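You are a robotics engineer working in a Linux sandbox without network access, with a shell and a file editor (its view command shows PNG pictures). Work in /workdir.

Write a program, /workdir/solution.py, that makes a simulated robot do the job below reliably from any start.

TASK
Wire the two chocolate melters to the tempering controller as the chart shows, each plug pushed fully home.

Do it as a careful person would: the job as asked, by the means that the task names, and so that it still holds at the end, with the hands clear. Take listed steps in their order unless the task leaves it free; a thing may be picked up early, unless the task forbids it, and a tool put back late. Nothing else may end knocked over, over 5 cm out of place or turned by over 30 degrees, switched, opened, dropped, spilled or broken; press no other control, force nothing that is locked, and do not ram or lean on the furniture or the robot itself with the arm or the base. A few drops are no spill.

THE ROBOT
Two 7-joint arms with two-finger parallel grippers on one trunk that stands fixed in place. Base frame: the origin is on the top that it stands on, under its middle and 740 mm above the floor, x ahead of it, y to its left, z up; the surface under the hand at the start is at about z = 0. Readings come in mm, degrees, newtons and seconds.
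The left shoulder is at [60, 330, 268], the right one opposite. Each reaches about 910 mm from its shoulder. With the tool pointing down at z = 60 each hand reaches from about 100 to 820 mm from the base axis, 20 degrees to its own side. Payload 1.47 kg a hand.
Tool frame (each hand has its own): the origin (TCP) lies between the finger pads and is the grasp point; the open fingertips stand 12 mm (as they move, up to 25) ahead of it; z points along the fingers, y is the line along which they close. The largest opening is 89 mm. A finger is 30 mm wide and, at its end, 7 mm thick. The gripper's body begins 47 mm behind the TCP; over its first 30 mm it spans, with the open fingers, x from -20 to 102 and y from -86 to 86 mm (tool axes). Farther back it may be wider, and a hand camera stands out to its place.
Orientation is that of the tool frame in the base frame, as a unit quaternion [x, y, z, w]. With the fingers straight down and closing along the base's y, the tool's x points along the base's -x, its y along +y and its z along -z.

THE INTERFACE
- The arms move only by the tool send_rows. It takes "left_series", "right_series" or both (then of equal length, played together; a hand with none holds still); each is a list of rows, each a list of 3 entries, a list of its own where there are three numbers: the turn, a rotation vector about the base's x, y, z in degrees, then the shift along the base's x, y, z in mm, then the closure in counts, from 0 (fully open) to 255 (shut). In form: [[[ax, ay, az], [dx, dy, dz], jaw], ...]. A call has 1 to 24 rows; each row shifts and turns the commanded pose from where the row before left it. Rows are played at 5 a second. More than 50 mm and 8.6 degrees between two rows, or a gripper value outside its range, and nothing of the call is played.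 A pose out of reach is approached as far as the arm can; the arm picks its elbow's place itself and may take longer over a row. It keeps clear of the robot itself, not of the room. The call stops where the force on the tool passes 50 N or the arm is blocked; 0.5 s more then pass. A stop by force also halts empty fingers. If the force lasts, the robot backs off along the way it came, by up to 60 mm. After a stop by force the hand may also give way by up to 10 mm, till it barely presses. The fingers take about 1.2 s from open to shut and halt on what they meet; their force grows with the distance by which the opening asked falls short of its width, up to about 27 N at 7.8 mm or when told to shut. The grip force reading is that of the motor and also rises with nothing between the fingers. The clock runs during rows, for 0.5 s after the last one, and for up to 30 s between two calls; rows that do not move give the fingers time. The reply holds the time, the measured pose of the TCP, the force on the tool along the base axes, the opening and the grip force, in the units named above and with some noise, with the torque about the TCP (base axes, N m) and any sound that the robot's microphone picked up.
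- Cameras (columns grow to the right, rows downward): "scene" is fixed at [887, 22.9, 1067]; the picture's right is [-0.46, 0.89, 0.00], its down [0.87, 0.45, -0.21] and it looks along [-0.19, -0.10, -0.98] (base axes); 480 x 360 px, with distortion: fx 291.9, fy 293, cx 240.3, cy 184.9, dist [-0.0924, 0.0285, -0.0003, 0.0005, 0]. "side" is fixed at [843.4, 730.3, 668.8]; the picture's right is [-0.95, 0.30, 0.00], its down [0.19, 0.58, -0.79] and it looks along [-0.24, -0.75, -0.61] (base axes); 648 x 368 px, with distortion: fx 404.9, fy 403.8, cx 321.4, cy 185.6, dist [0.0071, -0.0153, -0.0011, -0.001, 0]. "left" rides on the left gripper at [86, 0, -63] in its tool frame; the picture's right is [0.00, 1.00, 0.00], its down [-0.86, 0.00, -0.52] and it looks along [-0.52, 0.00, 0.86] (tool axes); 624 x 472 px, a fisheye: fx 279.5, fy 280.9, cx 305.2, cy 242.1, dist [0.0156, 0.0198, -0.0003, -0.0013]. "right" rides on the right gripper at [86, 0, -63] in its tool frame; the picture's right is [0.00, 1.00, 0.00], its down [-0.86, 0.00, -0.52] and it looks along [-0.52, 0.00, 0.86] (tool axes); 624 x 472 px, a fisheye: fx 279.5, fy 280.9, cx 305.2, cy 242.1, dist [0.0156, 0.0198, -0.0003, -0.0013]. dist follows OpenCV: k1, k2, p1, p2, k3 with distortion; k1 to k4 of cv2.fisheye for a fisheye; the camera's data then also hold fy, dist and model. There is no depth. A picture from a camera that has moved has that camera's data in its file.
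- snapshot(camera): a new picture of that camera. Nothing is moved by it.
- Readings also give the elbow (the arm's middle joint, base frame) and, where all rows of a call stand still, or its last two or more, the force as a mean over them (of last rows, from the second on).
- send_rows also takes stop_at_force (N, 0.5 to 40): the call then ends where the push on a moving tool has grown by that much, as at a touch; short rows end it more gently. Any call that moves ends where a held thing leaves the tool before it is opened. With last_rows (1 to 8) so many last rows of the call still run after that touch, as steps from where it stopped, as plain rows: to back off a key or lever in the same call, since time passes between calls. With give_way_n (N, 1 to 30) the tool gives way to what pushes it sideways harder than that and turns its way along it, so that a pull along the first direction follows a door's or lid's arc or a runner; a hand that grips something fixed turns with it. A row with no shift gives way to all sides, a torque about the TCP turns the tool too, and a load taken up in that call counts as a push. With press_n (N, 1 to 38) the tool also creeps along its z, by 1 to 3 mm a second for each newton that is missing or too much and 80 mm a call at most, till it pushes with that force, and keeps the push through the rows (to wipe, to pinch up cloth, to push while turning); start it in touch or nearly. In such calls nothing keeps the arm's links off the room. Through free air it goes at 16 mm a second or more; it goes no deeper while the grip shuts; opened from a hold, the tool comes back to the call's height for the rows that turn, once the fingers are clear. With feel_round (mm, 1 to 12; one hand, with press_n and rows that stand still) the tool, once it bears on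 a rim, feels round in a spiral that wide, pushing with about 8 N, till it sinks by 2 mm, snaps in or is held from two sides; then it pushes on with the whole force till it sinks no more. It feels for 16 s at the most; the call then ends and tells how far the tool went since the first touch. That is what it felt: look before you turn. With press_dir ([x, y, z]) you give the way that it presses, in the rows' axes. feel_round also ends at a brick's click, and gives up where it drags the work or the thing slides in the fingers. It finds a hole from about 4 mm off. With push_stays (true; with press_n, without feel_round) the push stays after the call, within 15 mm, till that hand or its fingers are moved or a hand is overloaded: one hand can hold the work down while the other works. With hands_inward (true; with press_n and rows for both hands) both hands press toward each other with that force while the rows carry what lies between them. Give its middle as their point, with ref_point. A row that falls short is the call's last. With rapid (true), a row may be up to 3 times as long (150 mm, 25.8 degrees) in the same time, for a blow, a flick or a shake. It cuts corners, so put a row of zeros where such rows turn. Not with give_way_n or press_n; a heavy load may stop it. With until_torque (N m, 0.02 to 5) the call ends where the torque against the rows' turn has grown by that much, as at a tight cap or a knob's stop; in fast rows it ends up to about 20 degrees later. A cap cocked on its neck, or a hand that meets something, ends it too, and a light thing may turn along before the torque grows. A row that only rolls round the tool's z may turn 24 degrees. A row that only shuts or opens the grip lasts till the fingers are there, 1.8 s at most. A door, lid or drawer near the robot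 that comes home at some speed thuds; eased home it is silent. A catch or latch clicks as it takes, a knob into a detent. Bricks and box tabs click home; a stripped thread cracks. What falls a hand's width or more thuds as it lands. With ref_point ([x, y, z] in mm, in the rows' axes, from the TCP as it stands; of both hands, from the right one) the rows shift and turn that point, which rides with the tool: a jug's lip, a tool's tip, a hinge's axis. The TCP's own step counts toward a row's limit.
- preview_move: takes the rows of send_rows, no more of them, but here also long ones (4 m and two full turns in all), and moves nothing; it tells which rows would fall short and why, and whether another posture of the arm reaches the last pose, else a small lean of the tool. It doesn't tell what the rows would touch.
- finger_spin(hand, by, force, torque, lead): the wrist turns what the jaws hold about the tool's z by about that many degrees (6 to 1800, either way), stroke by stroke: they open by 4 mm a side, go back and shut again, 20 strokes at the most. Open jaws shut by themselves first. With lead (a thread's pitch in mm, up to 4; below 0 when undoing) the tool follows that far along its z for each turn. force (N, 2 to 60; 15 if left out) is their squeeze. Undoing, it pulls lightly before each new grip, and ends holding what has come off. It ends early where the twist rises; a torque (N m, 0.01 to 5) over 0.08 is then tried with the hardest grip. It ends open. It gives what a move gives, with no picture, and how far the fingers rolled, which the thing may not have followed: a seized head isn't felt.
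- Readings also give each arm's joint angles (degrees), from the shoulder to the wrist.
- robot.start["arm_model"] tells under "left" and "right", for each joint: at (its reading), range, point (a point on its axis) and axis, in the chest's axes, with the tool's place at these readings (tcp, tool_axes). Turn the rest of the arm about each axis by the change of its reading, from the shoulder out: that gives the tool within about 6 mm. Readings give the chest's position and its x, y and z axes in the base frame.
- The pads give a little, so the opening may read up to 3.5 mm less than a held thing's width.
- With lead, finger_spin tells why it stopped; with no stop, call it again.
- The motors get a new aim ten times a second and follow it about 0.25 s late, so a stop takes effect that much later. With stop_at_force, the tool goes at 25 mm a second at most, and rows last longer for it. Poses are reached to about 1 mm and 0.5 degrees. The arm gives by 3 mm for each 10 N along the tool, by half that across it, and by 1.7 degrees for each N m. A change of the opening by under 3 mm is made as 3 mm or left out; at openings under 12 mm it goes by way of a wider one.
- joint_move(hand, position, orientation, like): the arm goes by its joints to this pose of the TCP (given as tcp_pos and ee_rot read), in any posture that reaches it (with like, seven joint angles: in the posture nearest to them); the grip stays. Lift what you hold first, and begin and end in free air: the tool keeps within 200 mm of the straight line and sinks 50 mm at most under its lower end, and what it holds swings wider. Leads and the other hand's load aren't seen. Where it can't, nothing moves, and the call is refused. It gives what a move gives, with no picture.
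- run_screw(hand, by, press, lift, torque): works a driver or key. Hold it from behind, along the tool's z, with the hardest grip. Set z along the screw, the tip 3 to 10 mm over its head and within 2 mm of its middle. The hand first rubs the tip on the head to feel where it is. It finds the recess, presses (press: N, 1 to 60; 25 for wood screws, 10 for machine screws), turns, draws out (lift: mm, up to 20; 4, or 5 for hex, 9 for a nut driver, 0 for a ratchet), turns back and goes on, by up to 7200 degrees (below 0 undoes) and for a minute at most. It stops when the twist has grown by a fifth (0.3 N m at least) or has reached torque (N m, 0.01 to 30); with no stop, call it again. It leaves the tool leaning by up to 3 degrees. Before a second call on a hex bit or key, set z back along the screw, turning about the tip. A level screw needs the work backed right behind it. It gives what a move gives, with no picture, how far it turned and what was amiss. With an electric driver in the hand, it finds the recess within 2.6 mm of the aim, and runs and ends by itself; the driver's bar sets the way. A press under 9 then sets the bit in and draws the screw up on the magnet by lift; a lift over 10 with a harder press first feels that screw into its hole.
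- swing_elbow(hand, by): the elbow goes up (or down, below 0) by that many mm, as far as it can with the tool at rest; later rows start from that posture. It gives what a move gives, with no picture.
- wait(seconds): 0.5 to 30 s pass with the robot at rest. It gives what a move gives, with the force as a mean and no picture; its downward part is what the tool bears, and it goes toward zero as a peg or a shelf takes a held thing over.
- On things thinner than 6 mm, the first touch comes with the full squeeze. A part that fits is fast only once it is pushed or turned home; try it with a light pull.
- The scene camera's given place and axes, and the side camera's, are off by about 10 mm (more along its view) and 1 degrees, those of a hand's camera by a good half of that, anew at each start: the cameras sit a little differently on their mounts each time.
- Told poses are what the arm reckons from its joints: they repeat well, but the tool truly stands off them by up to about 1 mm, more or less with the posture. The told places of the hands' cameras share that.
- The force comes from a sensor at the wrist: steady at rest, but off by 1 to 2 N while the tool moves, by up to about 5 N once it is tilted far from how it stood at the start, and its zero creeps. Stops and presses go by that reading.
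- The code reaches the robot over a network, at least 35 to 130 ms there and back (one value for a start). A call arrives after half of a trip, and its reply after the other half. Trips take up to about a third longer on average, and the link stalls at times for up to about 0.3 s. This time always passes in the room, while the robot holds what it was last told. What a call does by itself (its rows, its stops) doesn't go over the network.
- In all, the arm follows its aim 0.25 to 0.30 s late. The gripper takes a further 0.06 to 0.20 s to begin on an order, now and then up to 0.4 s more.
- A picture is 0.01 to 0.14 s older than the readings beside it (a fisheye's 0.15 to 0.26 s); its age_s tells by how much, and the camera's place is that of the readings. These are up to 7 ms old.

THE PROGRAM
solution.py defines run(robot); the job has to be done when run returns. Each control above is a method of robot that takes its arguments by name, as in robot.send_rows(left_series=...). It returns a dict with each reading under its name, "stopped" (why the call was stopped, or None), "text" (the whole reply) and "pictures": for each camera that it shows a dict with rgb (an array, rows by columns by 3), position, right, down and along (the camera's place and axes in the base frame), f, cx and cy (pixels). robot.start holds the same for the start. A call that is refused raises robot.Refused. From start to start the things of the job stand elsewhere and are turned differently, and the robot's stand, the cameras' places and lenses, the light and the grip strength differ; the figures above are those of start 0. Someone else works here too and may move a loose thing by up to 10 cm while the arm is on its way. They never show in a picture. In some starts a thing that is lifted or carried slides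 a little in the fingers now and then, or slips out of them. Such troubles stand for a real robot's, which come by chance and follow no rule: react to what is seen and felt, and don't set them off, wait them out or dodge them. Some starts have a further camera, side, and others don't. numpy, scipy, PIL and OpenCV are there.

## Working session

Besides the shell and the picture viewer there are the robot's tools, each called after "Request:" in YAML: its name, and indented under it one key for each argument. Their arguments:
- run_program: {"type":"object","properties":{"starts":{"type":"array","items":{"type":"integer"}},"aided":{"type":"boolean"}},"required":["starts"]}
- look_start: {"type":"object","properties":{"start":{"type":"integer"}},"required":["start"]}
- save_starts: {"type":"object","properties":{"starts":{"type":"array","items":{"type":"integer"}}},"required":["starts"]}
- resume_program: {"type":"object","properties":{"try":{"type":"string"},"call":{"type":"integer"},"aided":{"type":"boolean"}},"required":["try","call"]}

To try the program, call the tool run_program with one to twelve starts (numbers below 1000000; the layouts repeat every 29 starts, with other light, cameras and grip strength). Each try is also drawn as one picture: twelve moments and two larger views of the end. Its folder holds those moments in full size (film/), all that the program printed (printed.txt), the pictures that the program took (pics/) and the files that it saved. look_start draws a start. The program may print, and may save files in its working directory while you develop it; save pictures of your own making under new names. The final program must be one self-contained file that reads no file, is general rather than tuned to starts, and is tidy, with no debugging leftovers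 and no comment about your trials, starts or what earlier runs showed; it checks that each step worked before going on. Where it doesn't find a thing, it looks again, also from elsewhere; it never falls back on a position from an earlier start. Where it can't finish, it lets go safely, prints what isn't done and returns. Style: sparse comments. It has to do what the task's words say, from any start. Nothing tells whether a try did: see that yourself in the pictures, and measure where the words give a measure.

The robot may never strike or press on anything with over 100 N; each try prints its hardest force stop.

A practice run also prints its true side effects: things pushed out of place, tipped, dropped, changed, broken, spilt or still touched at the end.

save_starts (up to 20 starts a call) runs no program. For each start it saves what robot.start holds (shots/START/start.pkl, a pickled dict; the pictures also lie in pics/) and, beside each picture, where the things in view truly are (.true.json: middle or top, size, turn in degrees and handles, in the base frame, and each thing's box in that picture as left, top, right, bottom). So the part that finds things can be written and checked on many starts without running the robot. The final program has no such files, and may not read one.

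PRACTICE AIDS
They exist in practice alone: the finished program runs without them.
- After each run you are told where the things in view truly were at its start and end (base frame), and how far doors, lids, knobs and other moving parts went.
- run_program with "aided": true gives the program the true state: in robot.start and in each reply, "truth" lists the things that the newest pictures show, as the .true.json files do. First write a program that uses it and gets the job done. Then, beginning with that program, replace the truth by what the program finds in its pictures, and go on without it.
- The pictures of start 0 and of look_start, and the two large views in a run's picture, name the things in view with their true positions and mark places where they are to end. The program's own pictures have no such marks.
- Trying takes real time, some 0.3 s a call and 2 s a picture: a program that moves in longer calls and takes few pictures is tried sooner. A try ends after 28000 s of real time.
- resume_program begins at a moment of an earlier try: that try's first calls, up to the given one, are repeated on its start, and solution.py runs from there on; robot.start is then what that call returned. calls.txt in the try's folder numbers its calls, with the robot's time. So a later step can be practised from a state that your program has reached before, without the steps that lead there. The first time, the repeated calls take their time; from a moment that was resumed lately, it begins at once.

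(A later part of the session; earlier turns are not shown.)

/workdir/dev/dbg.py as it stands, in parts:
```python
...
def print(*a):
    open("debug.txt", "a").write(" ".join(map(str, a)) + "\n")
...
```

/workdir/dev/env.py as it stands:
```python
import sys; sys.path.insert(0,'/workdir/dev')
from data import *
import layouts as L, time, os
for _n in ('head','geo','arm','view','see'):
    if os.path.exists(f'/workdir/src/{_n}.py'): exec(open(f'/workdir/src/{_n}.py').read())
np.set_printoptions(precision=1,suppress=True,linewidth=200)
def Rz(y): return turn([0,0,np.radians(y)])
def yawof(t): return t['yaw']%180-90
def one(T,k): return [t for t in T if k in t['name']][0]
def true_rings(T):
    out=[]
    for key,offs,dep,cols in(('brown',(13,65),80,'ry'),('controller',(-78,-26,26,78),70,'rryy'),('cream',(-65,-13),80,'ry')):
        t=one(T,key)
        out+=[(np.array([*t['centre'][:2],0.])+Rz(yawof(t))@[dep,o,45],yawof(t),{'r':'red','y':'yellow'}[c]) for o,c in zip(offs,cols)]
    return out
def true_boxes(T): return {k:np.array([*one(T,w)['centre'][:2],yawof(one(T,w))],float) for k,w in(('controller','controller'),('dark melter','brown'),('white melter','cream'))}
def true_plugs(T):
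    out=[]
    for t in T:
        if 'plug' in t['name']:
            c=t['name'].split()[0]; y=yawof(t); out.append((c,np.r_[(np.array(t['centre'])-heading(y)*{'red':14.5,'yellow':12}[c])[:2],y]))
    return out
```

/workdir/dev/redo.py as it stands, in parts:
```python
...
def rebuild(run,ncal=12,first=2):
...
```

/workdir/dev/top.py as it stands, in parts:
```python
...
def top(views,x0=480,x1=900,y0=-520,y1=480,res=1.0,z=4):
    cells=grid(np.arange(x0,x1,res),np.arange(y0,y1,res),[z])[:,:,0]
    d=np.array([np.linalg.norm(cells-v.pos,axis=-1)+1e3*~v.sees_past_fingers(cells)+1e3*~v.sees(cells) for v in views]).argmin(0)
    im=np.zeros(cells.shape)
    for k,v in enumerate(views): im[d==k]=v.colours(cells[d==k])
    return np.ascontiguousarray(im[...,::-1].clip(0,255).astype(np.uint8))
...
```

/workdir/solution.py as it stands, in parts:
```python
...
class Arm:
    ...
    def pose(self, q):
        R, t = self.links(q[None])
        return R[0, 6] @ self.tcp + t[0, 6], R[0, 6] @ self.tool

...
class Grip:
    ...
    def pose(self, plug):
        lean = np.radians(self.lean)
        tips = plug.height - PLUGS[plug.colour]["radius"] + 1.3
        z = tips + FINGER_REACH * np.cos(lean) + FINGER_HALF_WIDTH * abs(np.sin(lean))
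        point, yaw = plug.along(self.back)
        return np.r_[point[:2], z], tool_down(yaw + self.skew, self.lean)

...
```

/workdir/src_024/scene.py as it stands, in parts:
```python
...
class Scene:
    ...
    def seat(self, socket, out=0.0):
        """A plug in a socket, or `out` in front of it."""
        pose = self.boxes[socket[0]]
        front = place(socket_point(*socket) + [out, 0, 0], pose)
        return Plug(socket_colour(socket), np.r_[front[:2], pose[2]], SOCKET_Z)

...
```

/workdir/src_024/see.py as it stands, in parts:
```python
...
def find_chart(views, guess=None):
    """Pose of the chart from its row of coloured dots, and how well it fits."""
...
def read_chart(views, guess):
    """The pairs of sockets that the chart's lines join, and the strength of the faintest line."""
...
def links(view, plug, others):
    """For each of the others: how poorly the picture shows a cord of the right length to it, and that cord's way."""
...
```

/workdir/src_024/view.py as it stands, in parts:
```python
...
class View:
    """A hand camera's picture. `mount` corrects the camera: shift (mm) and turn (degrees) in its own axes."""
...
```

```bash
cd /workdir; cat src/scene.py; cat dev/outs.py; cat runs/027_start7006/printed.txt; cat runs/027_start7013/printed.txt
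```

```text
# ---------------------------------------------------------------- what is where

class Scene:
    """Looks with the hands' cameras and keeps track of the boxes and the plugs."""

    def __init__(self, hands, room):
        self.hands, self.room = hands, room
        self.boxes, self.views = {}, []
        self.leads = []     # pairs of sockets to be joined
        self.plugs = {}     # for each empty socket the loose plug that belongs in it
        self.doubted = []   # what was taken for a plug, but did not look or feel like one from close by
        self.begun = set()  # sockets that a plug was put into
        self.entered = set()    # those in which it is seen
        self.home = set()   # those in which it is fully home

    def look_from(self, hand, p, R):
        try:
            hand.reach(p, R)
        except Trouble:
            debug("  no look:", p)  #DBG
            return []
        return [hand.look()]

    def park(self, hand):
        hand.reach([540, self.room.middle + hand.outward * 430, 330], tool_down(0))

    def seat(self, socket, out=0.0):
        """A plug in a socket, or `out` in front of it."""
        pose = self.boxes[socket[0]]
        front = place(socket_point(*socket) + [out, 0, 0], pose)
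        return Plug(socket_colour(socket), np.r_[front[:2], pose[2]], SOCKET_Z)

    def blocks(self):
        plugs = [block(self.seat(socket).pose, [22, 0, SOCKET_Z], [24, 7, 7]) for socket in self.entered]
        return self.room.boxes + plugs

    def chart_views(self):
        for x, y, z, yaw, lean in ((440, 260, 375, 25, 35), (480, 170, 400, 10, 30), (460, 340, 350, 40, 40)):
            for hand in self.hands:
                for view in self.look_from(hand, [x, hand.outward * y, z], tool_down(hand.outward * yaw, lean)):
                    yield hand, view

    def table_views(self):
        """Rounds of pictures of the boxes' faces and of the table in front of them."""
        face = self.boxes["controller"][0] + BOXES["controller"]["depth"] if self.boxes else 510
        left, right = self.hands
        for x, z, lean, spots in ((125, 255, -4, ((left, 240), (right, -240))),
                                  (130, 220, -18, ((right, -400), (left, 70))),
                                  (130, 220, -18, ((left, 400), (right, -70))),
                                  (110, 190, 5, ((right, -180), (left, 180)))):
            yield [(hand, view) for hand, y in spots
                   for view in self.look_from(hand, [min(face + x, 660), self.room.middle + y, z], tool_down(0, lean))]

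    def get_bearings(self):
        """Find the chart and the boxes, calibrate the cameras on the sockets, and read the wiring."""
        more_charts, charts, fits = self.chart_views(), [], []
        for hand, view in more_charts:
            charts.append((hand, view))
            fits.append(find_chart([view]))
            if len(fits) >= 2 and max(fit[1] for fit in fits) > CHART_SEEN:
                break
        else:
            raise Trouble("the chart was not found")
        chart = max(fits, key=lambda fit: fit[1])[0]
        self.room.set_chart(chart, 6)

        shots = []
        for more in self.table_views():
            shots += more
            boxes = find_boxes([view for _, view in shots]) if shots else {}
            if len(boxes) == len(BOXES):
                break
        else:
            raise Trouble("the melters and the controller were not all found")
        self.boxes = boxes
        self.room.set_boxes(boxes)
        self.calibrate(shots)

        for hand, view in charts:
            view.set_mount(hand.mount)
        chart = find_chart([view for _, view in charts], chart)[0]
        self.room.set_chart(chart, 0)
        while True:
            leads, clearness = read_chart([view for _, view in charts], chart)
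            if clearness > LINE_SEEN:
                debug("chart", chart, leads, clearness)  #DBG
                self.leads = leads
                return
            charts.append(next(more_charts, None))
            if charts[-1] is None:
                raise Trouble("the chart could not be read")

    def calibrate(self, shots):
        face = self.boxes["controller"][0] + BOXES["controller"]["depth"]
        for hand in self.hands:
            self.park(hand.other)
            for x, y, z, yaw, lean in ((130, 130, 230, 0, 0), (90, 210, 150, 45, 0),
                                       (90, 80, 150, -45, 0), (70, 130, 110, 0, 15)):
                p = [face + x, self.room.middle + hand.outward * y, z]
                shots += [(hand, view) for view in self.look_from(hand, p, tool_down(hand.outward * yaw, lean))]
        cameras = [[view for owner, view in shots if owner is hand] for hand in self.hands]
        for reach in (20, 6):
            sightings = sight_rings([view for _, view in shots], self.boxes, reach)
            self.boxes, mounts, errors = adjust(sightings, self.boxes, cameras)
        debug("calibrated", len(errors), np.median(errors), mounts, self.boxes)  #DBG
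        if np.count_nonzero(errors < 2) < 16:
            raise Trouble("the sockets were not seen well enough")
        for hand, mount in zip(self.hands, mounts):
            hand.mount = mount
            hand.set_opening(26)
        self.room.set_boxes(self.boxes)

    def survey(self):
        """Look at the table afresh, and from elsewhere while something is missing or in doubt."""
        self.views, found = [], {colour: [] for colour in PLUGS}
        for shots in self.table_views():
            views = [view for _, view in shots]
            self.views += views
            if not views:
                continue
            sure = self.locate_boxes()
            self.check_sockets()
            plugs = {}
            for colour in PLUGS:
                if any(socket_colour(socket) == colour for socket in self.empty_sockets()):
                    for view in views:
                        found[colour] += [(plug, np.linalg.norm(plug.at(0) - view.pos))
                                          for plug in find_plugs(view, colour, self.blocks(), view.pos, 350)]
                    ranges = dict(found[colour])
                    choice, clear = self.sort_plugs(colour, distinct(ranges, lambda p: p.quality - ranges[p] / 600))
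                    plugs.update(choice)
                    sure &= clear
            if sure:
                break
        if not self.views:
            raise Trouble("the table could not be looked at")
        self.plugs = plugs
        debug_survey(self)  #DBG

    def locate_boxes(self):
        def sight(poses):
            sightings = sight_rings(self.views, poses, 12)
            return sightings, [name for name in BOXES if len({s[2] for s in sightings if s[1] == name}) < 2]

        poses = self.boxes
        sightings, lost = sight(poses)
        if lost:
            poses = {**poses, **{name: pose for name, pose in find_boxes(self.views, poses).items() if name in lost}}
            sightings, lost = sight(poses)
        fitted = adjust(sightings, poses)[0] if sightings else {}
        for name, pose in fitted.items():
            points = [socket_point(name, index) for index in (0, -1)]
            if name not in lost and np.abs(place(points, pose) - place(points, self.boxes[name])).max() > 2:
                debug("  box moved", name, self.boxes[name], pose)  #DBG
                self.boxes[name] = pose
        self.room.set_boxes(self.boxes)
        return not any(socket[0] in lost for socket in self.empty_sockets())

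    def check_sockets(self):
        self.entered = set()
        for socket in self.begun:
            seat = self.seat(socket)
            views = [view for view in self.views if view.sees_past_fingers(seat.at(np.array([10, 50]))).all()]
            views.sort(key=lambda view: np.linalg.norm(view.pos - seat.at(BODY)))
            outs = [out for out in (standing_out(view, seat) for view in views[:2]) if out is not None]
            if outs or not views:
                self.entered.add(socket)
            if outs and min(outs) > 4.5:
                self.home.discard(socket)

    def empty_sockets(self):
        return [socket for lead in self.leads for socket in lead if socket not in self.entered]

    def sort_plugs(self, colour, found):
        """Which plug goes to which socket, so that each lead joins a pair; and whether that pairing is clear."""
        sockets = [socket for socket in self.empty_sockets() if socket_colour(socket) == colour]
        leads = [lead for lead in self.leads if set(lead) & set(sockets)]
        seated = {socket: self.seat(socket) for lead in leads for socket in lead if socket in self.entered}
        found = found[:len(sockets) + 2]
        ends = found + list(seated.values())
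        doubts = np.zeros((len(ends), len(ends)))
        if len(leads) > 1 or len(found) != len(sockets):
            for i, end in enumerate(ends):
                near = sorted(self.views, key=lambda view: np.linalg.norm(view.pos - end.at(100)))[:3]
                doubts[i] = np.min([[link[0] for link in links(view, end, ends)] for view in near], 0)
        doubts = np.minimum(doubts, doubts.T)

        def cost(plugs, lead):
            a, b = (plugs[socket] for socket in lead)
            total = doubts[ends.index(a), ends.index(b)] if a and b else NO_LINK + 10 * [a, b].count(None)
            before = [self.plugs[socket] for socket in lead if self.plugs.get(socket)]
            if a and b and not self.plugs:
                total += min(abs(wrap(a.pose[2] - b.pose[2])) / 10, 2)
                total += min(abs((a.at(0) - b.at(0)) @ heading(a.pose[2])) / 15, 2)
            for socket in lead:
                plug = plugs[socket]
                if plug and socket in sockets:
                    total += (np.linalg.norm(plug.at(0) - self.seat(socket).at(0)) / 300) ** 2
                    total += 30 * max(0.8 - plug.quality, 0)
                    total += min(4 * sum(plug.distance(other.at(BODY / 2)) < 8 for other in self.doubted), 8)
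                    total += min([np.linalg.norm(plug.at(0) - old.at(0)) / 30 for old in before] + [3])
            return total

        pairings, unseen = {}, [None] * min(len(sockets), 2 + len(sockets) - len(found))
        for choice in itertools.permutations(found + unseen, len(sockets)):
            plugs = {**seated, **dict(zip(sockets, choice))}
            key = frozenset(frozenset(plugs[socket] for socket in lead) for lead in leads)
            total = sum(cost(plugs, lead) for lead in leads)
            if total < pairings.get(key, (np.inf,))[0]:
                pairings[key] = total, dict(zip(sockets, choice))
        ranked = sorted(pairings.values(), key=lambda entry: entry[0]) + [(np.inf, None)]
        debug("  sorted", colour, len(found), "of", len(sockets), np.array([r[0] for r in ranked[:3]]), [int(100 * p.quality) for p in found])  #DBG
        return ranked[0][1], ranked[0][0] < min(ranked[1][0] - 2, 18 * len(leads))

    def mate(self, socket):
        return next(b for lead in self.leads for a, b in (lead, lead[::-1]) if a == socket)

    def cords_round(self, socket):
        """The socket's plug with its cord, and points on all that it or a hand may get caught in."""
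        plug, mate = self.plugs[socket], self.mate(socket)
        other_end = self.seat(mate) if mate in self.entered else self.plugs[mate]
        cord, others = split_cords(self.views, plug, other_end, self.room.boxes)
        lanes = [self.seat(socket).at(np.arange(0, 60, 0.7)) for socket in self.entered]
        return replace(plug, cord=cord), np.vstack([others, *lanes])

    def look_down_on(self, plug):
        """The plug as a camera straight above it sees it; that picture also tells best what lies across it."""
        hand = self.hands[int(plug.pose[1] < self.room.middle)]
        self.park(hand.other)
        hand.reach(np.r_[plug.at(BODY)[:2] - [86, 0], 190], tool_down(0))
        return self.look_again(hand, plug)

    def look_again(self, hand, plug):
        """The plug as the hand above it sees it now."""
        view = hand.look()
        self.views.append(view)
        seen = refit_plug(view, plug.colour, fit_plug(view, plug.colour, plug.pose, plug.height, 2.4, 1)[0])
        debug_hover(self, plug, seen)  #DBG
        if seen.quality < 0.7 * PLUG_SEEN or np.linalg.norm(seen.at(BODY / 2) - plug.at(BODY / 2)) > 10:
            self.doubted.append(plug)
            raise Trouble("the %s plug is not where it was" % plug.colour)
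        return seen
# outs.py RUN...  how far each plug stands out, survey by survey
import sys; runs=sys.argv[1:]
exec(open('/workdir/dev/redo.py').read())
debug=lambda *a:None
for run in runs:
    j,sc,P,mk=rebuild(run); S=[s for l in sc.leads for s in l]; print(run,'      '+'      '.join('%s%d '%(s[0][0],s[1]) for s in S))
    for a,b in zip(P[12:],P[13:]):
        if a['side']=='left' and b['side']=='right' and b['call']-a['call']<6 and abs(a['pic']['position'][2]-323)<4 and abs(b['pic']['position'][2]-323)<4:
            sc.views=[mk(a),mk(b)]
            sg=sight_rings(sc.views,sc.boxes,12); sc.boxes.update(adjust(sg,sc.boxes)[0]); row=[]
            for s in S:
                o=[standing_out(v,sc.seat(s)) for v in sc.views]
                row.append('/'.join('   -' if x is None else '%4.1f' % x for x in o))
            print('%5d %5d'%(a['call'],a['t']),' '.join(row))
white melter, socket 2: the yellow plug is not where it was
white melter, socket 2: the yellow plug is not where it was
white melter, socket 2: the yellow plug is not where it was
white melter, socket 2: the yellow plug is not where it was
white melter, socket 2: the yellow plug is not where it was
Not done: no plug is home in socket 1 of the white melter.
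Not done: no plug is home in socket 2 of the white melter.
```

```bash
cd /workdir; ls runs/027_start7006 runs/027_start7006/pics | head -30; cat dev/top.py; cat dev/plantest.py | head -50; python3 dev/outs.py 027_start7013
```

```text
runs/027_start7006:
calls.txt
film
film.png
pics
printed.txt
solution.py

runs/027_start7006/pics:
000_left.json
000_left.png
000_right.json
000_right.png
000_scene.json
000_scene.png
000_side.json
000_side.png
009_left.json
009_left.png
015_right.json
015_right.png
019_left.json
019_left.png
022_right.json
022_right.png
028_left.json
028_left.png
032_left.json
032_left.png
037_left.json
import sys,pickle; sys.path.insert(0,'/workdir/dev')
exec(open('/workdir/dev/env.py').read())
def entries(run):
    log=pickle.load(open(f'/workdir/runs/{run}/log.pkl','rb'))['log']
    for e in log:
        t=e['truth']; e['T']=(t['things'] if isinstance(t,dict) else t) or []
    return log
def view_of(e):
    p=dict(e['pic']); p['rgb']=cv2.imdecode(p['rgb'],1); return View(p,e['mount'])
def top(views,x0=480,x1=900,y0=-520,y1=480,res=1.0,z=4):
    cells=grid(np.arange(x0,x1,res),np.arange(y0,y1,res),[z])[:,:,0]
    d=np.array([np.linalg.norm(cells-v.pos,axis=-1)+1e3*~v.sees_past_fingers(cells)+1e3*~v.sees(cells) for v in views]).argmin(0)
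    im=np.zeros(cells.shape)
    for k,v in enumerate(views): im[d==k]=v.colours(cells[d==k])
    return np.ascontiguousarray(im[...,::-1].clip(0,255).astype(np.uint8))
if __name__=='__main__':
    ims=[]
    for a in sys.argv[2:]:
        run,calls=a.split(':'); log=entries(run)
        vs=[view_of(min(log,key=lambda e:abs(e['call']-int(c)))) for c in calls.split(',')]
        im=top(vs,res=1.4); cv2.putText(im,a[9:],(4,290),0,0.5,(0,255,0),1); ims.append(im)
    cols=int(sys.argv[1])
    while len(ims)%cols: ims.append(ims[0]*0)
    cv2.imwrite('/workdir/tmp/m.png',np.vstack([np.hstack(ims[k:k+cols]) for k in range(0,len(ims),cols)]))
import sys; sys.path.insert(0,'/workdir/dev')
exec(open('/workdir/dev/env.py').read()); exec(open('/workdir/solution.py').read())
debug=lambda *a:None
import builtins; print=builtins.print
class Fake:
    Refused=KeyError
def setup(n):
    T=L.things(n); r=Fake(); r.start=L.start(n); j=Job(r); sc=j.scene
    if n in (20,21): T=load(f'011_start{n}')['T']
    sc.boxes=true_boxes(T); j.room.set_boxes(sc.boxes); c=one(T,'chart'); j.room.set_chart(np.array([*c['centre'][:2],yawof(c)]),0)
    sc.leads=[(('dark melter',0),('controller',0)),(('white melter',0),('controller',1)),(('dark melter',1),('controller',2)),(('white melter',1),('controller',3))]
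    return j,T
if __name__=='__main__':
  for n in map(int,sys.argv[1:]):
    j,T=setup(n); sc=j.scene; line=[]; t0=time.time()
    for col in PLUGS:
        P=sorted([Plug(c,q,PLUGS[c]['radius']) for c,q in true_plugs(T) if c==col],key=lambda p:p.pose[1])
        S=[s for l in sc.leads if socket_colour(l[0])==col for s in sorted(l,key=lambda s:sc.seat(s).pose[1])]
        for p,s in zip(P,S):
            t1=time.time(); txt=''
            for hop in range(5):
                p.cord=p.at(TAIL+6*np.arange(20))*[1,1,0]; pl=Planner(sc,s,Record()); plan=pl.plan(p,np.zeros((0,3)))
                if plan is None: txt+='NONE%s'%p.pose.round(); break
                g=plan.grip; txt+=g.hand.side[0]+'%d'%plan.gap
                if plan.end is None: txt+='' if (g.back,g.lean,g.roll)==(23,3,0) else '(b%d l%d r%d)'%(g.back,g.lean,g.roll); break
                if plan.dragged: q=p.moved(plan.end[0]-g.pose(p)[0],g.back); txt+='[DRAG %d,%d,%d:b%d->%d,%d,%d]'%(*p.pose,g.back,*q.pose); p=q; continue
                pp,R=plan.end; yaw=wrap(np.degrees(np.arctan2(R[1,0],R[0,0]))-180*round(g.skew/180))
                q=Plug(col,np.r_[(pp-g.back*heading(yaw))[:2],yaw],p.height)
                txt+='[%d,%d:l%d s%d->%d,%d,%d]'%(*p.pose[:2],g.lean,g.skew,*q.pose); p=q
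            sp=pl.second_push(); txt+='' if sp and sp.gap>12 else '<2nd %s>'%(sp and int(sp.gap))
            line.append(txt+('{%.0fs}'%(time.time()-t1) if time.time()-t1>8 else ''))
    print(n,' '.join(line),'%.0fs'%(time.time()-t0),flush=True)
calib 0.1332177862132668 41 {'controller': array([448.7, -26.4,  -5. ]), 'dark melter': array([ 425.9, -261. ,   -3.4]), 'white melter': array([435.3, 219.2,  -9.2])}
027_start7013       d0       c0       w0       c1       d1       c2       w1       c3 
```

```bash
cd /workdir; cat > tmp/c7006.py <<'E'
exec(open('/workdir/dev/redo.py').read())
j,sc,P,mk=rebuild('027_start7006')
print([ (p['name'],p['call'],np.round(p['pic']['position'])) for p in P[:16]])
V0=[View(p['pic'],np.zeros(6)) for p in P[:2]]
fits=[find_chart([v]) for v in V0]; print(fits)
chart=max(fits,key=lambda f:f[1])[0]
V=[mk(p) for p in P[:2]]
chart=find_chart(V,chart); print(chart)
print(read_chart(V,chart[0]), sc.leads)
for v in V: print(read_chart([v],chart[0]))
cv2.imwrite('tmp/c7006.png',np.hstack([p['pic']['rgb'][...,::-1] for p in P[:2]]))
E
python3 tmp/c7006.py
```

```text
calib 0.18249760968175463 61 {'controller': array([481.2,  32.7,   3.6]), 'dark melter': array([ 477.9, -202.3,    4.2]), 'white melter': array([505.8, 270. ,  -8.6])}
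[('009_left', 8, array([537., 305., 376.])), ('015_right', 13, array([ 537., -305.,  376.])), ('019_left', 16, array([717., 240., 324.])), ('022_right', 19, array([ 716., -239.,  323.])), ('028_left', 24, array([769., 163., 293.])), ('032_left', 27, array([704., 304., 212.])), ('037_left', 31, array([704.,  52., 212.])), ('043_left', 36, array([722., 164., 189.])), ('050_right', 42, array([769., -97., 292.])), ('054_right', 45, array([ 703., -237.,  213.])), ('058_right', 49, array([704.,  14., 212.])), ('062_right', 52, array([722., -96., 148.])), ('068_left', 57, array([742., 273., 324.])), ('072_right', 60, array([ 741., -207.,  323.])), ('076_right', 63, array([ 722., -367.,  305.])), ('079_left', 66, array([723., 103., 306.]))]
[(array([289. ,  41. ,   5.2]), np.float32(0.28063658)), (array([290. ,  31. ,   3.2]), np.float32(0.32605147))]
(array([288. ,  34. ,   3.2]), np.float32(0.29922706))
([(('dark melter', 0), ('controller', 0)), (('white melter', 0), ('controller', 1)), (('dark melter', 1), ('controller', 2)), (('white melter', 1), ('controller', 3))], np.float32(0.24661265)) [(('dark melter', 0), ('controller', 0)), (('white melter', 0), ('controller', 1)), (('dark melter', 1), ('controller', 2)), (('white melter', 1), ('controller', 3))]
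([(('dark melter', 0), ('controller', 0)), (('white melter', 0), ('controller', 1)), (('dark melter', 1), ('controller', 2)), (('white melter', 1), ('controller', 3))], np.float32(0.16502714))
([(('dark melter', 0), ('controller', 0)), (('white melter', 0), ('controller', 1)), (('dark melter', 1), ('controller', 2)), (('white melter', 1), ('controller', 3))], np.float32(0.09816173))
```

```bash
cd /workdir; cat > tmp/tops.py <<'E'
# tops.py RUN : top views of every survey
import sys; run=sys.argv[1]; lo,hi=int(sys.argv[2]),int(sys.argv[3])
exec(open('/workdir/dev/redo.py').read())
j,sc,P,mk=rebuild(run)
for k,p in enumerate(P): print(k,p['name'],p['call'],p['t'],np.round(p['pic']['position']))
ims=[]
for k,(a,b) in enumerate(zip(P[12:],P[13:])):
    if a['side']=='left' and b['side']=='right' and b['call']-a['call']<8 and abs(a['pic']['position'][2]-323)<4 and abs(b['pic']['position'][2]-323)<4 and lo<=a['t']<=hi:
        im=top([mk(a),mk(b)],res=1.4); cv2.putText(im,'%d t=%d'%(k+12,a['t']),(4,290),0,0.5,(0,255,0),1); ims.append(im)
cols=2
while len(ims)%cols: ims.append(ims[0]*0)
cv2.imwrite('/workdir/tmp/m.png',np.vstack([np.hstack(ims[k:k+cols]) for k in range(0,len(ims),cols)]))
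E
python3 tmp/tops.py 027_start7006 0 5000
```

```text
Traceback (most recent call last):
  File "/workdir/tmp/tops.py", line 4, in <module>
    j,sc,P,mk=rebuild(run)
              ~~~~~~~^^^^^
  File "<string>", line 16, in rebuild
AttributeError: 'function' object has no attribute 'split'
```

View /workdir/tmp/m.png

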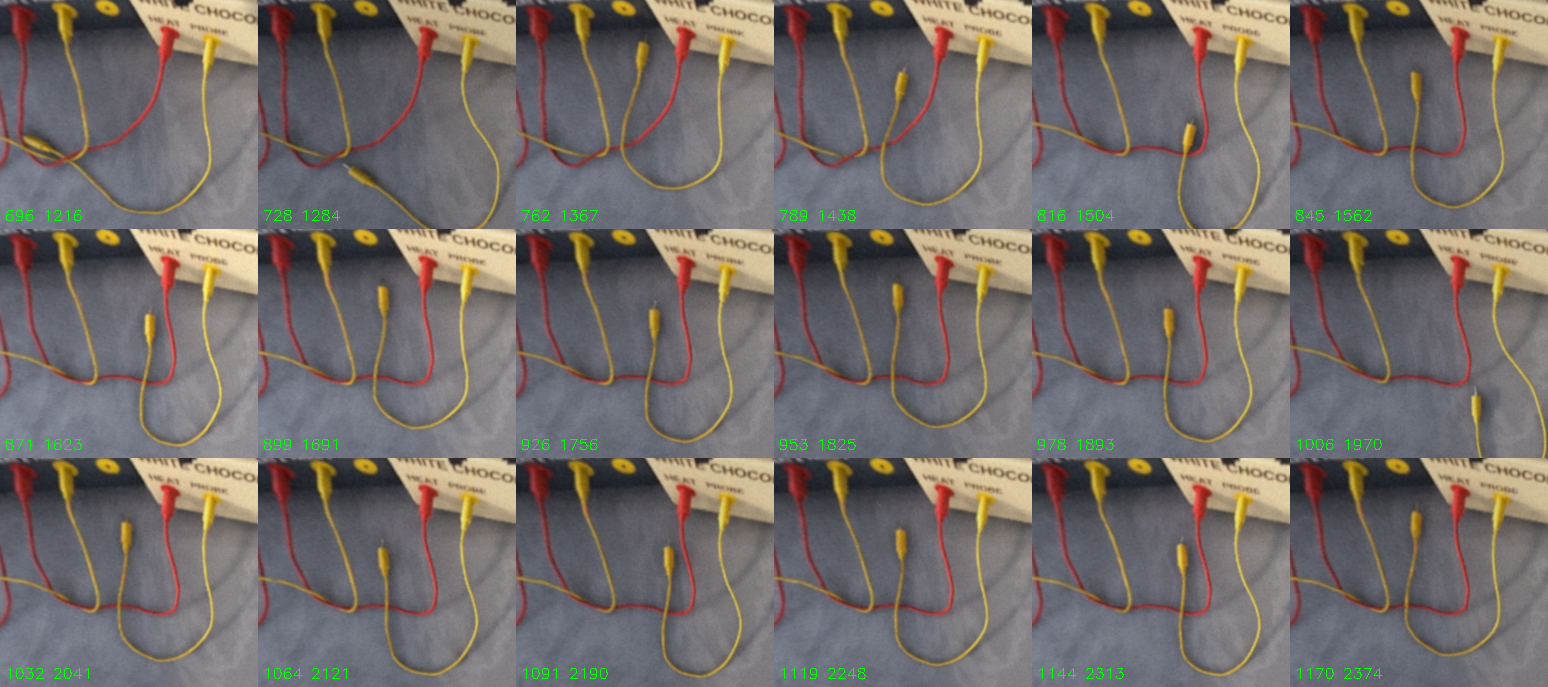

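```bash
cd /workdir; sed -i 's/run=sys.argv\[1\]/RUN=sys.argv[1]/; s/rebuild(run)/rebuild(RUN)/' tmp/tops.py; python3 tmp/tops.py 027_start7006 0 5000
```

```text
calib 0.18249760968175463 61 {'controller': array([481.2,  32.7,   3.6]), 'dark melter': array([ 477.9, -202.3,    4.2]), 'white melter': array([505.8, 270. ,  -8.6])}
0 009_left 8 10.5 [537. 305. 376.]
1 015_right 13 18.4 [ 537. -305.  376.]
2 019_left 16 23.1 [717. 240. 324.]
3 022_right 19 26.3 [ 716. -239.  323.]
4 028_left 24 33.4 [769. 163. 293.]
5 032_left 27 36.2 [704. 304. 212.]
6 037_left 31 40.8 [704.  52. 212.]
7 043_left 36 48.1 [722. 164. 189.]
8 050_right 42 55.8 [769. -97. 292.]
9 054_right 45 59.0 [ 703. -237.  213.]
10 058_right 49 63.6 [704.  14. 212.]
11 062_right 52 66.4 [722. -96. 148.]
12 068_left 57 78.2 [742. 273. 324.]
13 072_right 60 80.8 [ 741. -207.  323.]
14 076_right 63 88.8 [ 722. -367.  305.]
15 079_left 66 92.3 [723. 103. 306.]
16 089_right 74 112.4 [734.  26. 166.]
17 133_left 111 190.7 [742. 274. 364.]
18 136_right 114 194.4 [ 741. -206.  323.]
19 141_right 118 207.3 [ 690. -124.  252.]
20 149_right 125 217.3 [730. -46. 165.]
21 193_left 164 296.4 [741. 272. 324.]
22 196_right 167 299.2 [ 741. -207.  323.]
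23 200_right 170 306.5 [ 722. -369.  306.]
24 203_left 173 309.9 [723. 100. 307.]
25 210_right 179 325.8 [ 724. -106.  164.]
26 250_left 216 389.1 [742. 269. 324.]
27 253_right 219 391.8 [ 741. -209.  323.]
28 260_right 225 403.9 [ 722. -215.  154.]
29 306_left 268 492.1 [742. 270. 323.]
30 309_right 271 494.6 [ 741. -209.  323.]
31 313_left 275 505.1 [673.  54. 252.]
32 321_right 282 533.5 [717.  81. 182.]
33 335_left 295 567.8 [742. 270. 323.]
34 338_right 298 570.3 [ 741. -209.  323.]
35 342_right 302 579.1 [ 640. -124.  253.]
36 351_right 310 587.5 [724. -97. 164.]
37 396_left 353 668.2 [742. 271. 324.]
38 399_right 356 671.5 [ 741. -209.  323.]
39 403_left 360 681.1 [654. 194. 253.]
40 412_left 368 703.1 [711. 141. 165.]
41 430_left 385 737.3 [742. 269. 324.]
42 433_right 388 740.9 [ 741. -210.  323.]
43 436_right 391 747.3 [ 722. -368.  306.]
44 440_left 395 752.9 [722. 101. 307.]
45 443_left 398 759.3 [723. 431. 306.]
46 446_right 401 763.2 [722. -39. 305.]
47 450_right 404 770.6 [ 749. -150.  244.]
48 453_left 407 773.8 [750. 210. 246.]
49 457_left 411 787.5 [676.  58. 253.]
50 464_right 418 800.9 [721.  97. 180.]
51 503_left 455 881.0 [742. 270. 323.]
52 506_right 458 884.1 [ 741. -209.  324.]
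53 510_left 462 890.9 [647. 113. 253.]
54 519_left 470 905.9 [716. 105. 165.]
55 534_left 485 939.9 [742. 270. 324.]
56 537_right 488 943.4 [ 741. -211.  323.]
57 541_right 491 948.5 [ 722. -371.  306.]
58 544_left 494 951.2 [722. 100. 307.]
59 547_left 497 957.3 [722. 430. 306.]
60 550_right 500 960.4 [722. -42. 306.]
61 553_right 503 966.8 [ 749. -151.  244.]
62 556_left 506 969.7 [749. 210. 245.]
63 560_left 510 982.8 [660. 196. 253.]
64 566_left 516 996.6 [713. 125. 166.]
65 605_left 553 1060.3 [742. 269. 324.]
66 608_right 556 1063.2 [ 742. -209.  323.]
67 616_left 564 1077.2 [765. 237. 166.]
68 656_left 603 1146.6 [742. 270. 323.]
69 659_right 606 1149.2 [ 741. -209.  323.]
```

View /workdir/tmp/m.png

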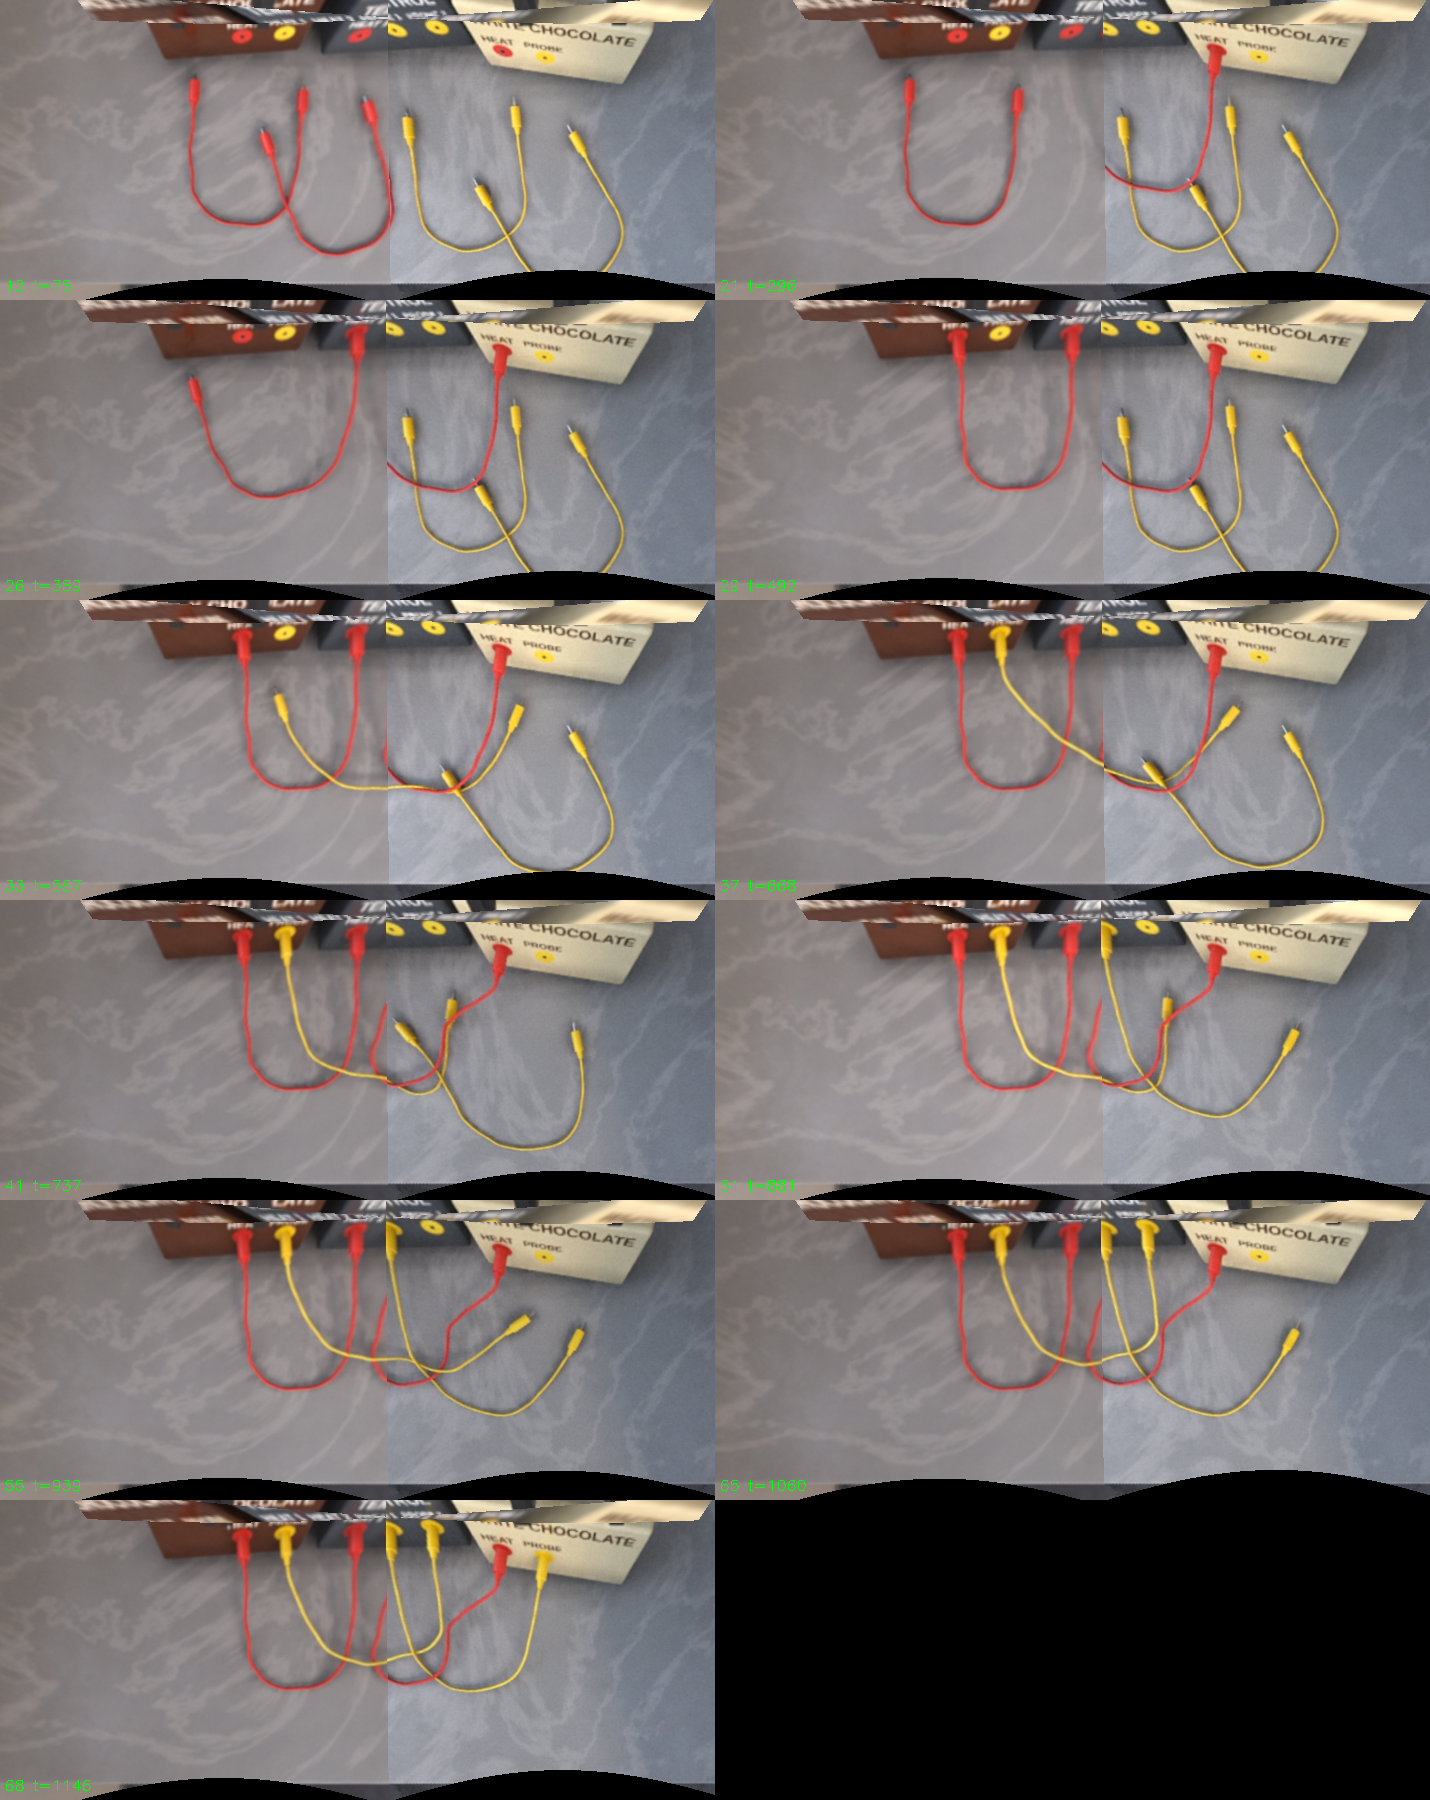

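```bash
cd /workdir; cat > tmp/p7006.py <<'E'
exec(open('/workdir/dev/redo.py').read())
j,sc,P,mk=rebuild('027_start7006')
d0,d1,w0,w1=('dark melter',0),('dark melter',1),('white melter',0),('white melter',1); c=[('controller',i) for i in range(4)]
def survey(idx,begun):
    sc.begun=set(begun)
    sc.table_views=lambda:([(None,mk(P[i])),(None,mk(P[i+1]))] for i in idx)
    sc.survey()
    for s,p in sc.plugs.items(): print('   ',s,p and (p.pose.round(),round(p.quality,2)))
red=[d0,w0,c[0],c[1]]
print('29');survey([29],red)
print('33');survey([33],red)
print('37');survey([37],red+[d1])
print('41');survey([41,43,45,47],red+[d1])
E
grep -n "debug" solution.py | head -3; bash mk.sh dev; python3 tmp/p7006.py; cat mk.sh; cat dev/env.py
```

```text
calib 0.18249760968175463 61 {'controller': array([481.2,  32.7,   3.6]), 'dark melter': array([ 477.9, -202.3,    4.2]), 'white melter': array([505.8, 270. ,  -8.6])}
29
  box moved controller [481.2  32.7   3.6] [478.5  30.3   1.8]
  sorted yellow 4 of 4 [46.3 52.6 52.8] [83, 84, 79, 85]
    ('dark melter', 1) (array([645.,  51.,   6.]), np.float64(0.85))
    ('controller', 2) (array([630., 200.,   6.]), np.float64(0.79))
    ('white melter', 1) (array([666., 280.,  30.]), np.float64(0.84))
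    ('controller', 3) (array([740., 149.,  30.]), np.float64(0.85))
33
  sorted yellow 4 of 4 [23.2 51.  53.3] [83, 78, 75, 62]
    ('dark melter', 1) (array([ 614., -132.,   18.]), np.float64(0.75))
    ('controller', 2) (array([628., 208., -22.]), np.float64(0.79))
    ('white melter', 1) (array([666., 280.,  30.]), np.float64(0.84))
    ('controller', 3) (array([721., 103.,  35.]), np.float64(0.62))
37
  sorted yellow 3 of 3 [ 7.6 41.3 43.3] [82, 76, 77]
    ('controller', 2) (array([631., 211., -39.]), np.float64(0.77))
    ('white melter', 1) (array([666., 280.,  29.]), np.float64(0.82))
    ('controller', 3) (array([710.,  84.,  40.]), np.float64(0.78))
41
  sorted yellow 3 of 3 [21.8 22.2 45.3] [82, 80, 59]
  sorted yellow 3 of 3 [17.6 18.9 44.7] [82, 82, 71]
  sorted yellow 4 of 3 [17.6 18.  25.7] [82, 82, 71, 38]
  sorted yellow 4 of 3 [17.7 17.8 26.3] [81, 82, 71, 38]
    ('controller', 2) (array([620., 115., -12.]), np.float64(0.71))
    ('white melter', 1) (array([663., 284.,  12.]), np.float64(0.82))
    ('controller', 3) (array([655.,  39.,  41.]), np.float64(0.82))
cd /workdir
python3 - "$1" <<'PY'
import sys
parts=[open('src/%s.py'%n).read().strip('\n') for n in 'head geo arm view see motion scene job'.split()]
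s=parts[0]+'\n\n'+'\n\n\n'.join(parts[1:])+'\n'
if sys.argv[1]=='final': s=''.join(l for l in s.splitlines(True) if '#DBG' not in l)
else: s+='\n\n'+open('dev/dbg.py').read()
open('solution.py','w').write(s)
PY
import sys; sys.path.insert(0,'/workdir/dev')
from data import *
import layouts as L, time, os
for _n in ('head','geo','arm','view','see'):
    if os.path.exists(f'/workdir/src/{_n}.py'): exec(open(f'/workdir/src/{_n}.py').read())
np.set_printoptions(precision=1,suppress=True,linewidth=200)
def Rz(y): return turn([0,0,np.radians(y)])
def yawof(t): return t['yaw']%180-90
def one(T,k): return [t for t in T if k in t['name']][0]
def true_rings(T):
    out=[]
    for key,offs,dep,cols in(('brown',(13,65),80,'ry'),('controller',(-78,-26,26,78),70,'rryy'),('cream',(-65,-13),80,'ry')):
        t=one(T,key)
        out+=[(np.array([*t['centre'][:2],0.])+Rz(yawof(t))@[dep,o,45],yawof(t),{'r':'red','y':'yellow'}[c]) for o,c in zip(offs,cols)]
    return out
def true_boxes(T): return {k:np.array([*one(T,w)['centre'][:2],yawof(one(T,w))],float) for k,w in(('controller','controller'),('dark melter','brown'),('white melter','cream'))}
def true_plugs(T):
    out=[]
    for t in T:
        if 'plug' in t['name']:
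            c=t['name'].split()[0]; y=yawof(t); out.append((c,np.r_[(np.array(t['centre'])-heading(y)*{'red':14.5,'yellow':12}[c])[:2],y]))
    return out
```

```bash
cd /workdir; cat >> tmp/p7006.py <<'E'
ends=[sc.seat(d1)]+[sc.plugs[s] for s in (c[2],c[3],w1)]
ims=[]
for k,v in enumerate(sc.views):
    M=np.array([[l[0] for l in links(v,e,ends)] for e in ends])
    print(k,v.pos.round(),'right %.1f %.1f | %.1f %.1f  wrong %.1f %.1f | %.1f %.1f'%(M[0,1],M[1,0],M[2,3],M[3,2],M[0,2],M[2,0],M[1,3],M[3,1]))
    im=top([v],x0=540,x1=860,y0=-230,y1=330,res=1.1)
    for a,b,col in((0,1,(0,255,0)),(0,2,(255,0,255)),(1,3,(255,128,0))):
        path=links(v,ends[a],ends)[b][1]
        for p in path[::2]: cv2.circle(im,(int((p[1]+230)/1.1),int((p[0]-540)/1.1)),1,col,-1)
    ims.append(im)
ims.append(ims[0]*0)
cv2.imwrite('tmp/m.png',np.vstack([np.hstack(ims[k:k+3]) for k in range(0,9,3)]))
E
python3 tmp/p7006.py | tail -8
```

```text
0 [736. 266. 317.] right 15.4 30.0 | 2.7 2.7  wrong 11.7 30.0 | 4.0 3.2
1 [ 741. -208.  328.] right 7.2 30.0 | 30.0 30.0  wrong 6.8 30.0 | 30.0 30.0
2 [ 721. -367.  310.] right 30.0 22.6 | 30.0 30.0  wrong 30.0 30.0 | 30.0 30.0
3 [718.  98. 299.] right 30.0 24.3 | 2.0 2.3  wrong 6.4 30.0 | 9.6 30.0
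4 [719. 428. 298.] right 30.0 30.0 | 4.5 4.5  wrong 30.0 30.0 | 4.7 4.5
5 [721. -38. 309.] right 8.7 30.0 | 2.5 2.2  wrong 5.5 30.0 | 5.7 7.2
6 [ 750. -148.  248.] right 8.0 7.3 | 30.0 30.0  wrong 5.6 30.0 | 30.0 30.0
7 [743. 207. 240.] right 30.0 30.0 | 13.6 30.0  wrong 13.5 30.0 | 30.0 30.0
```

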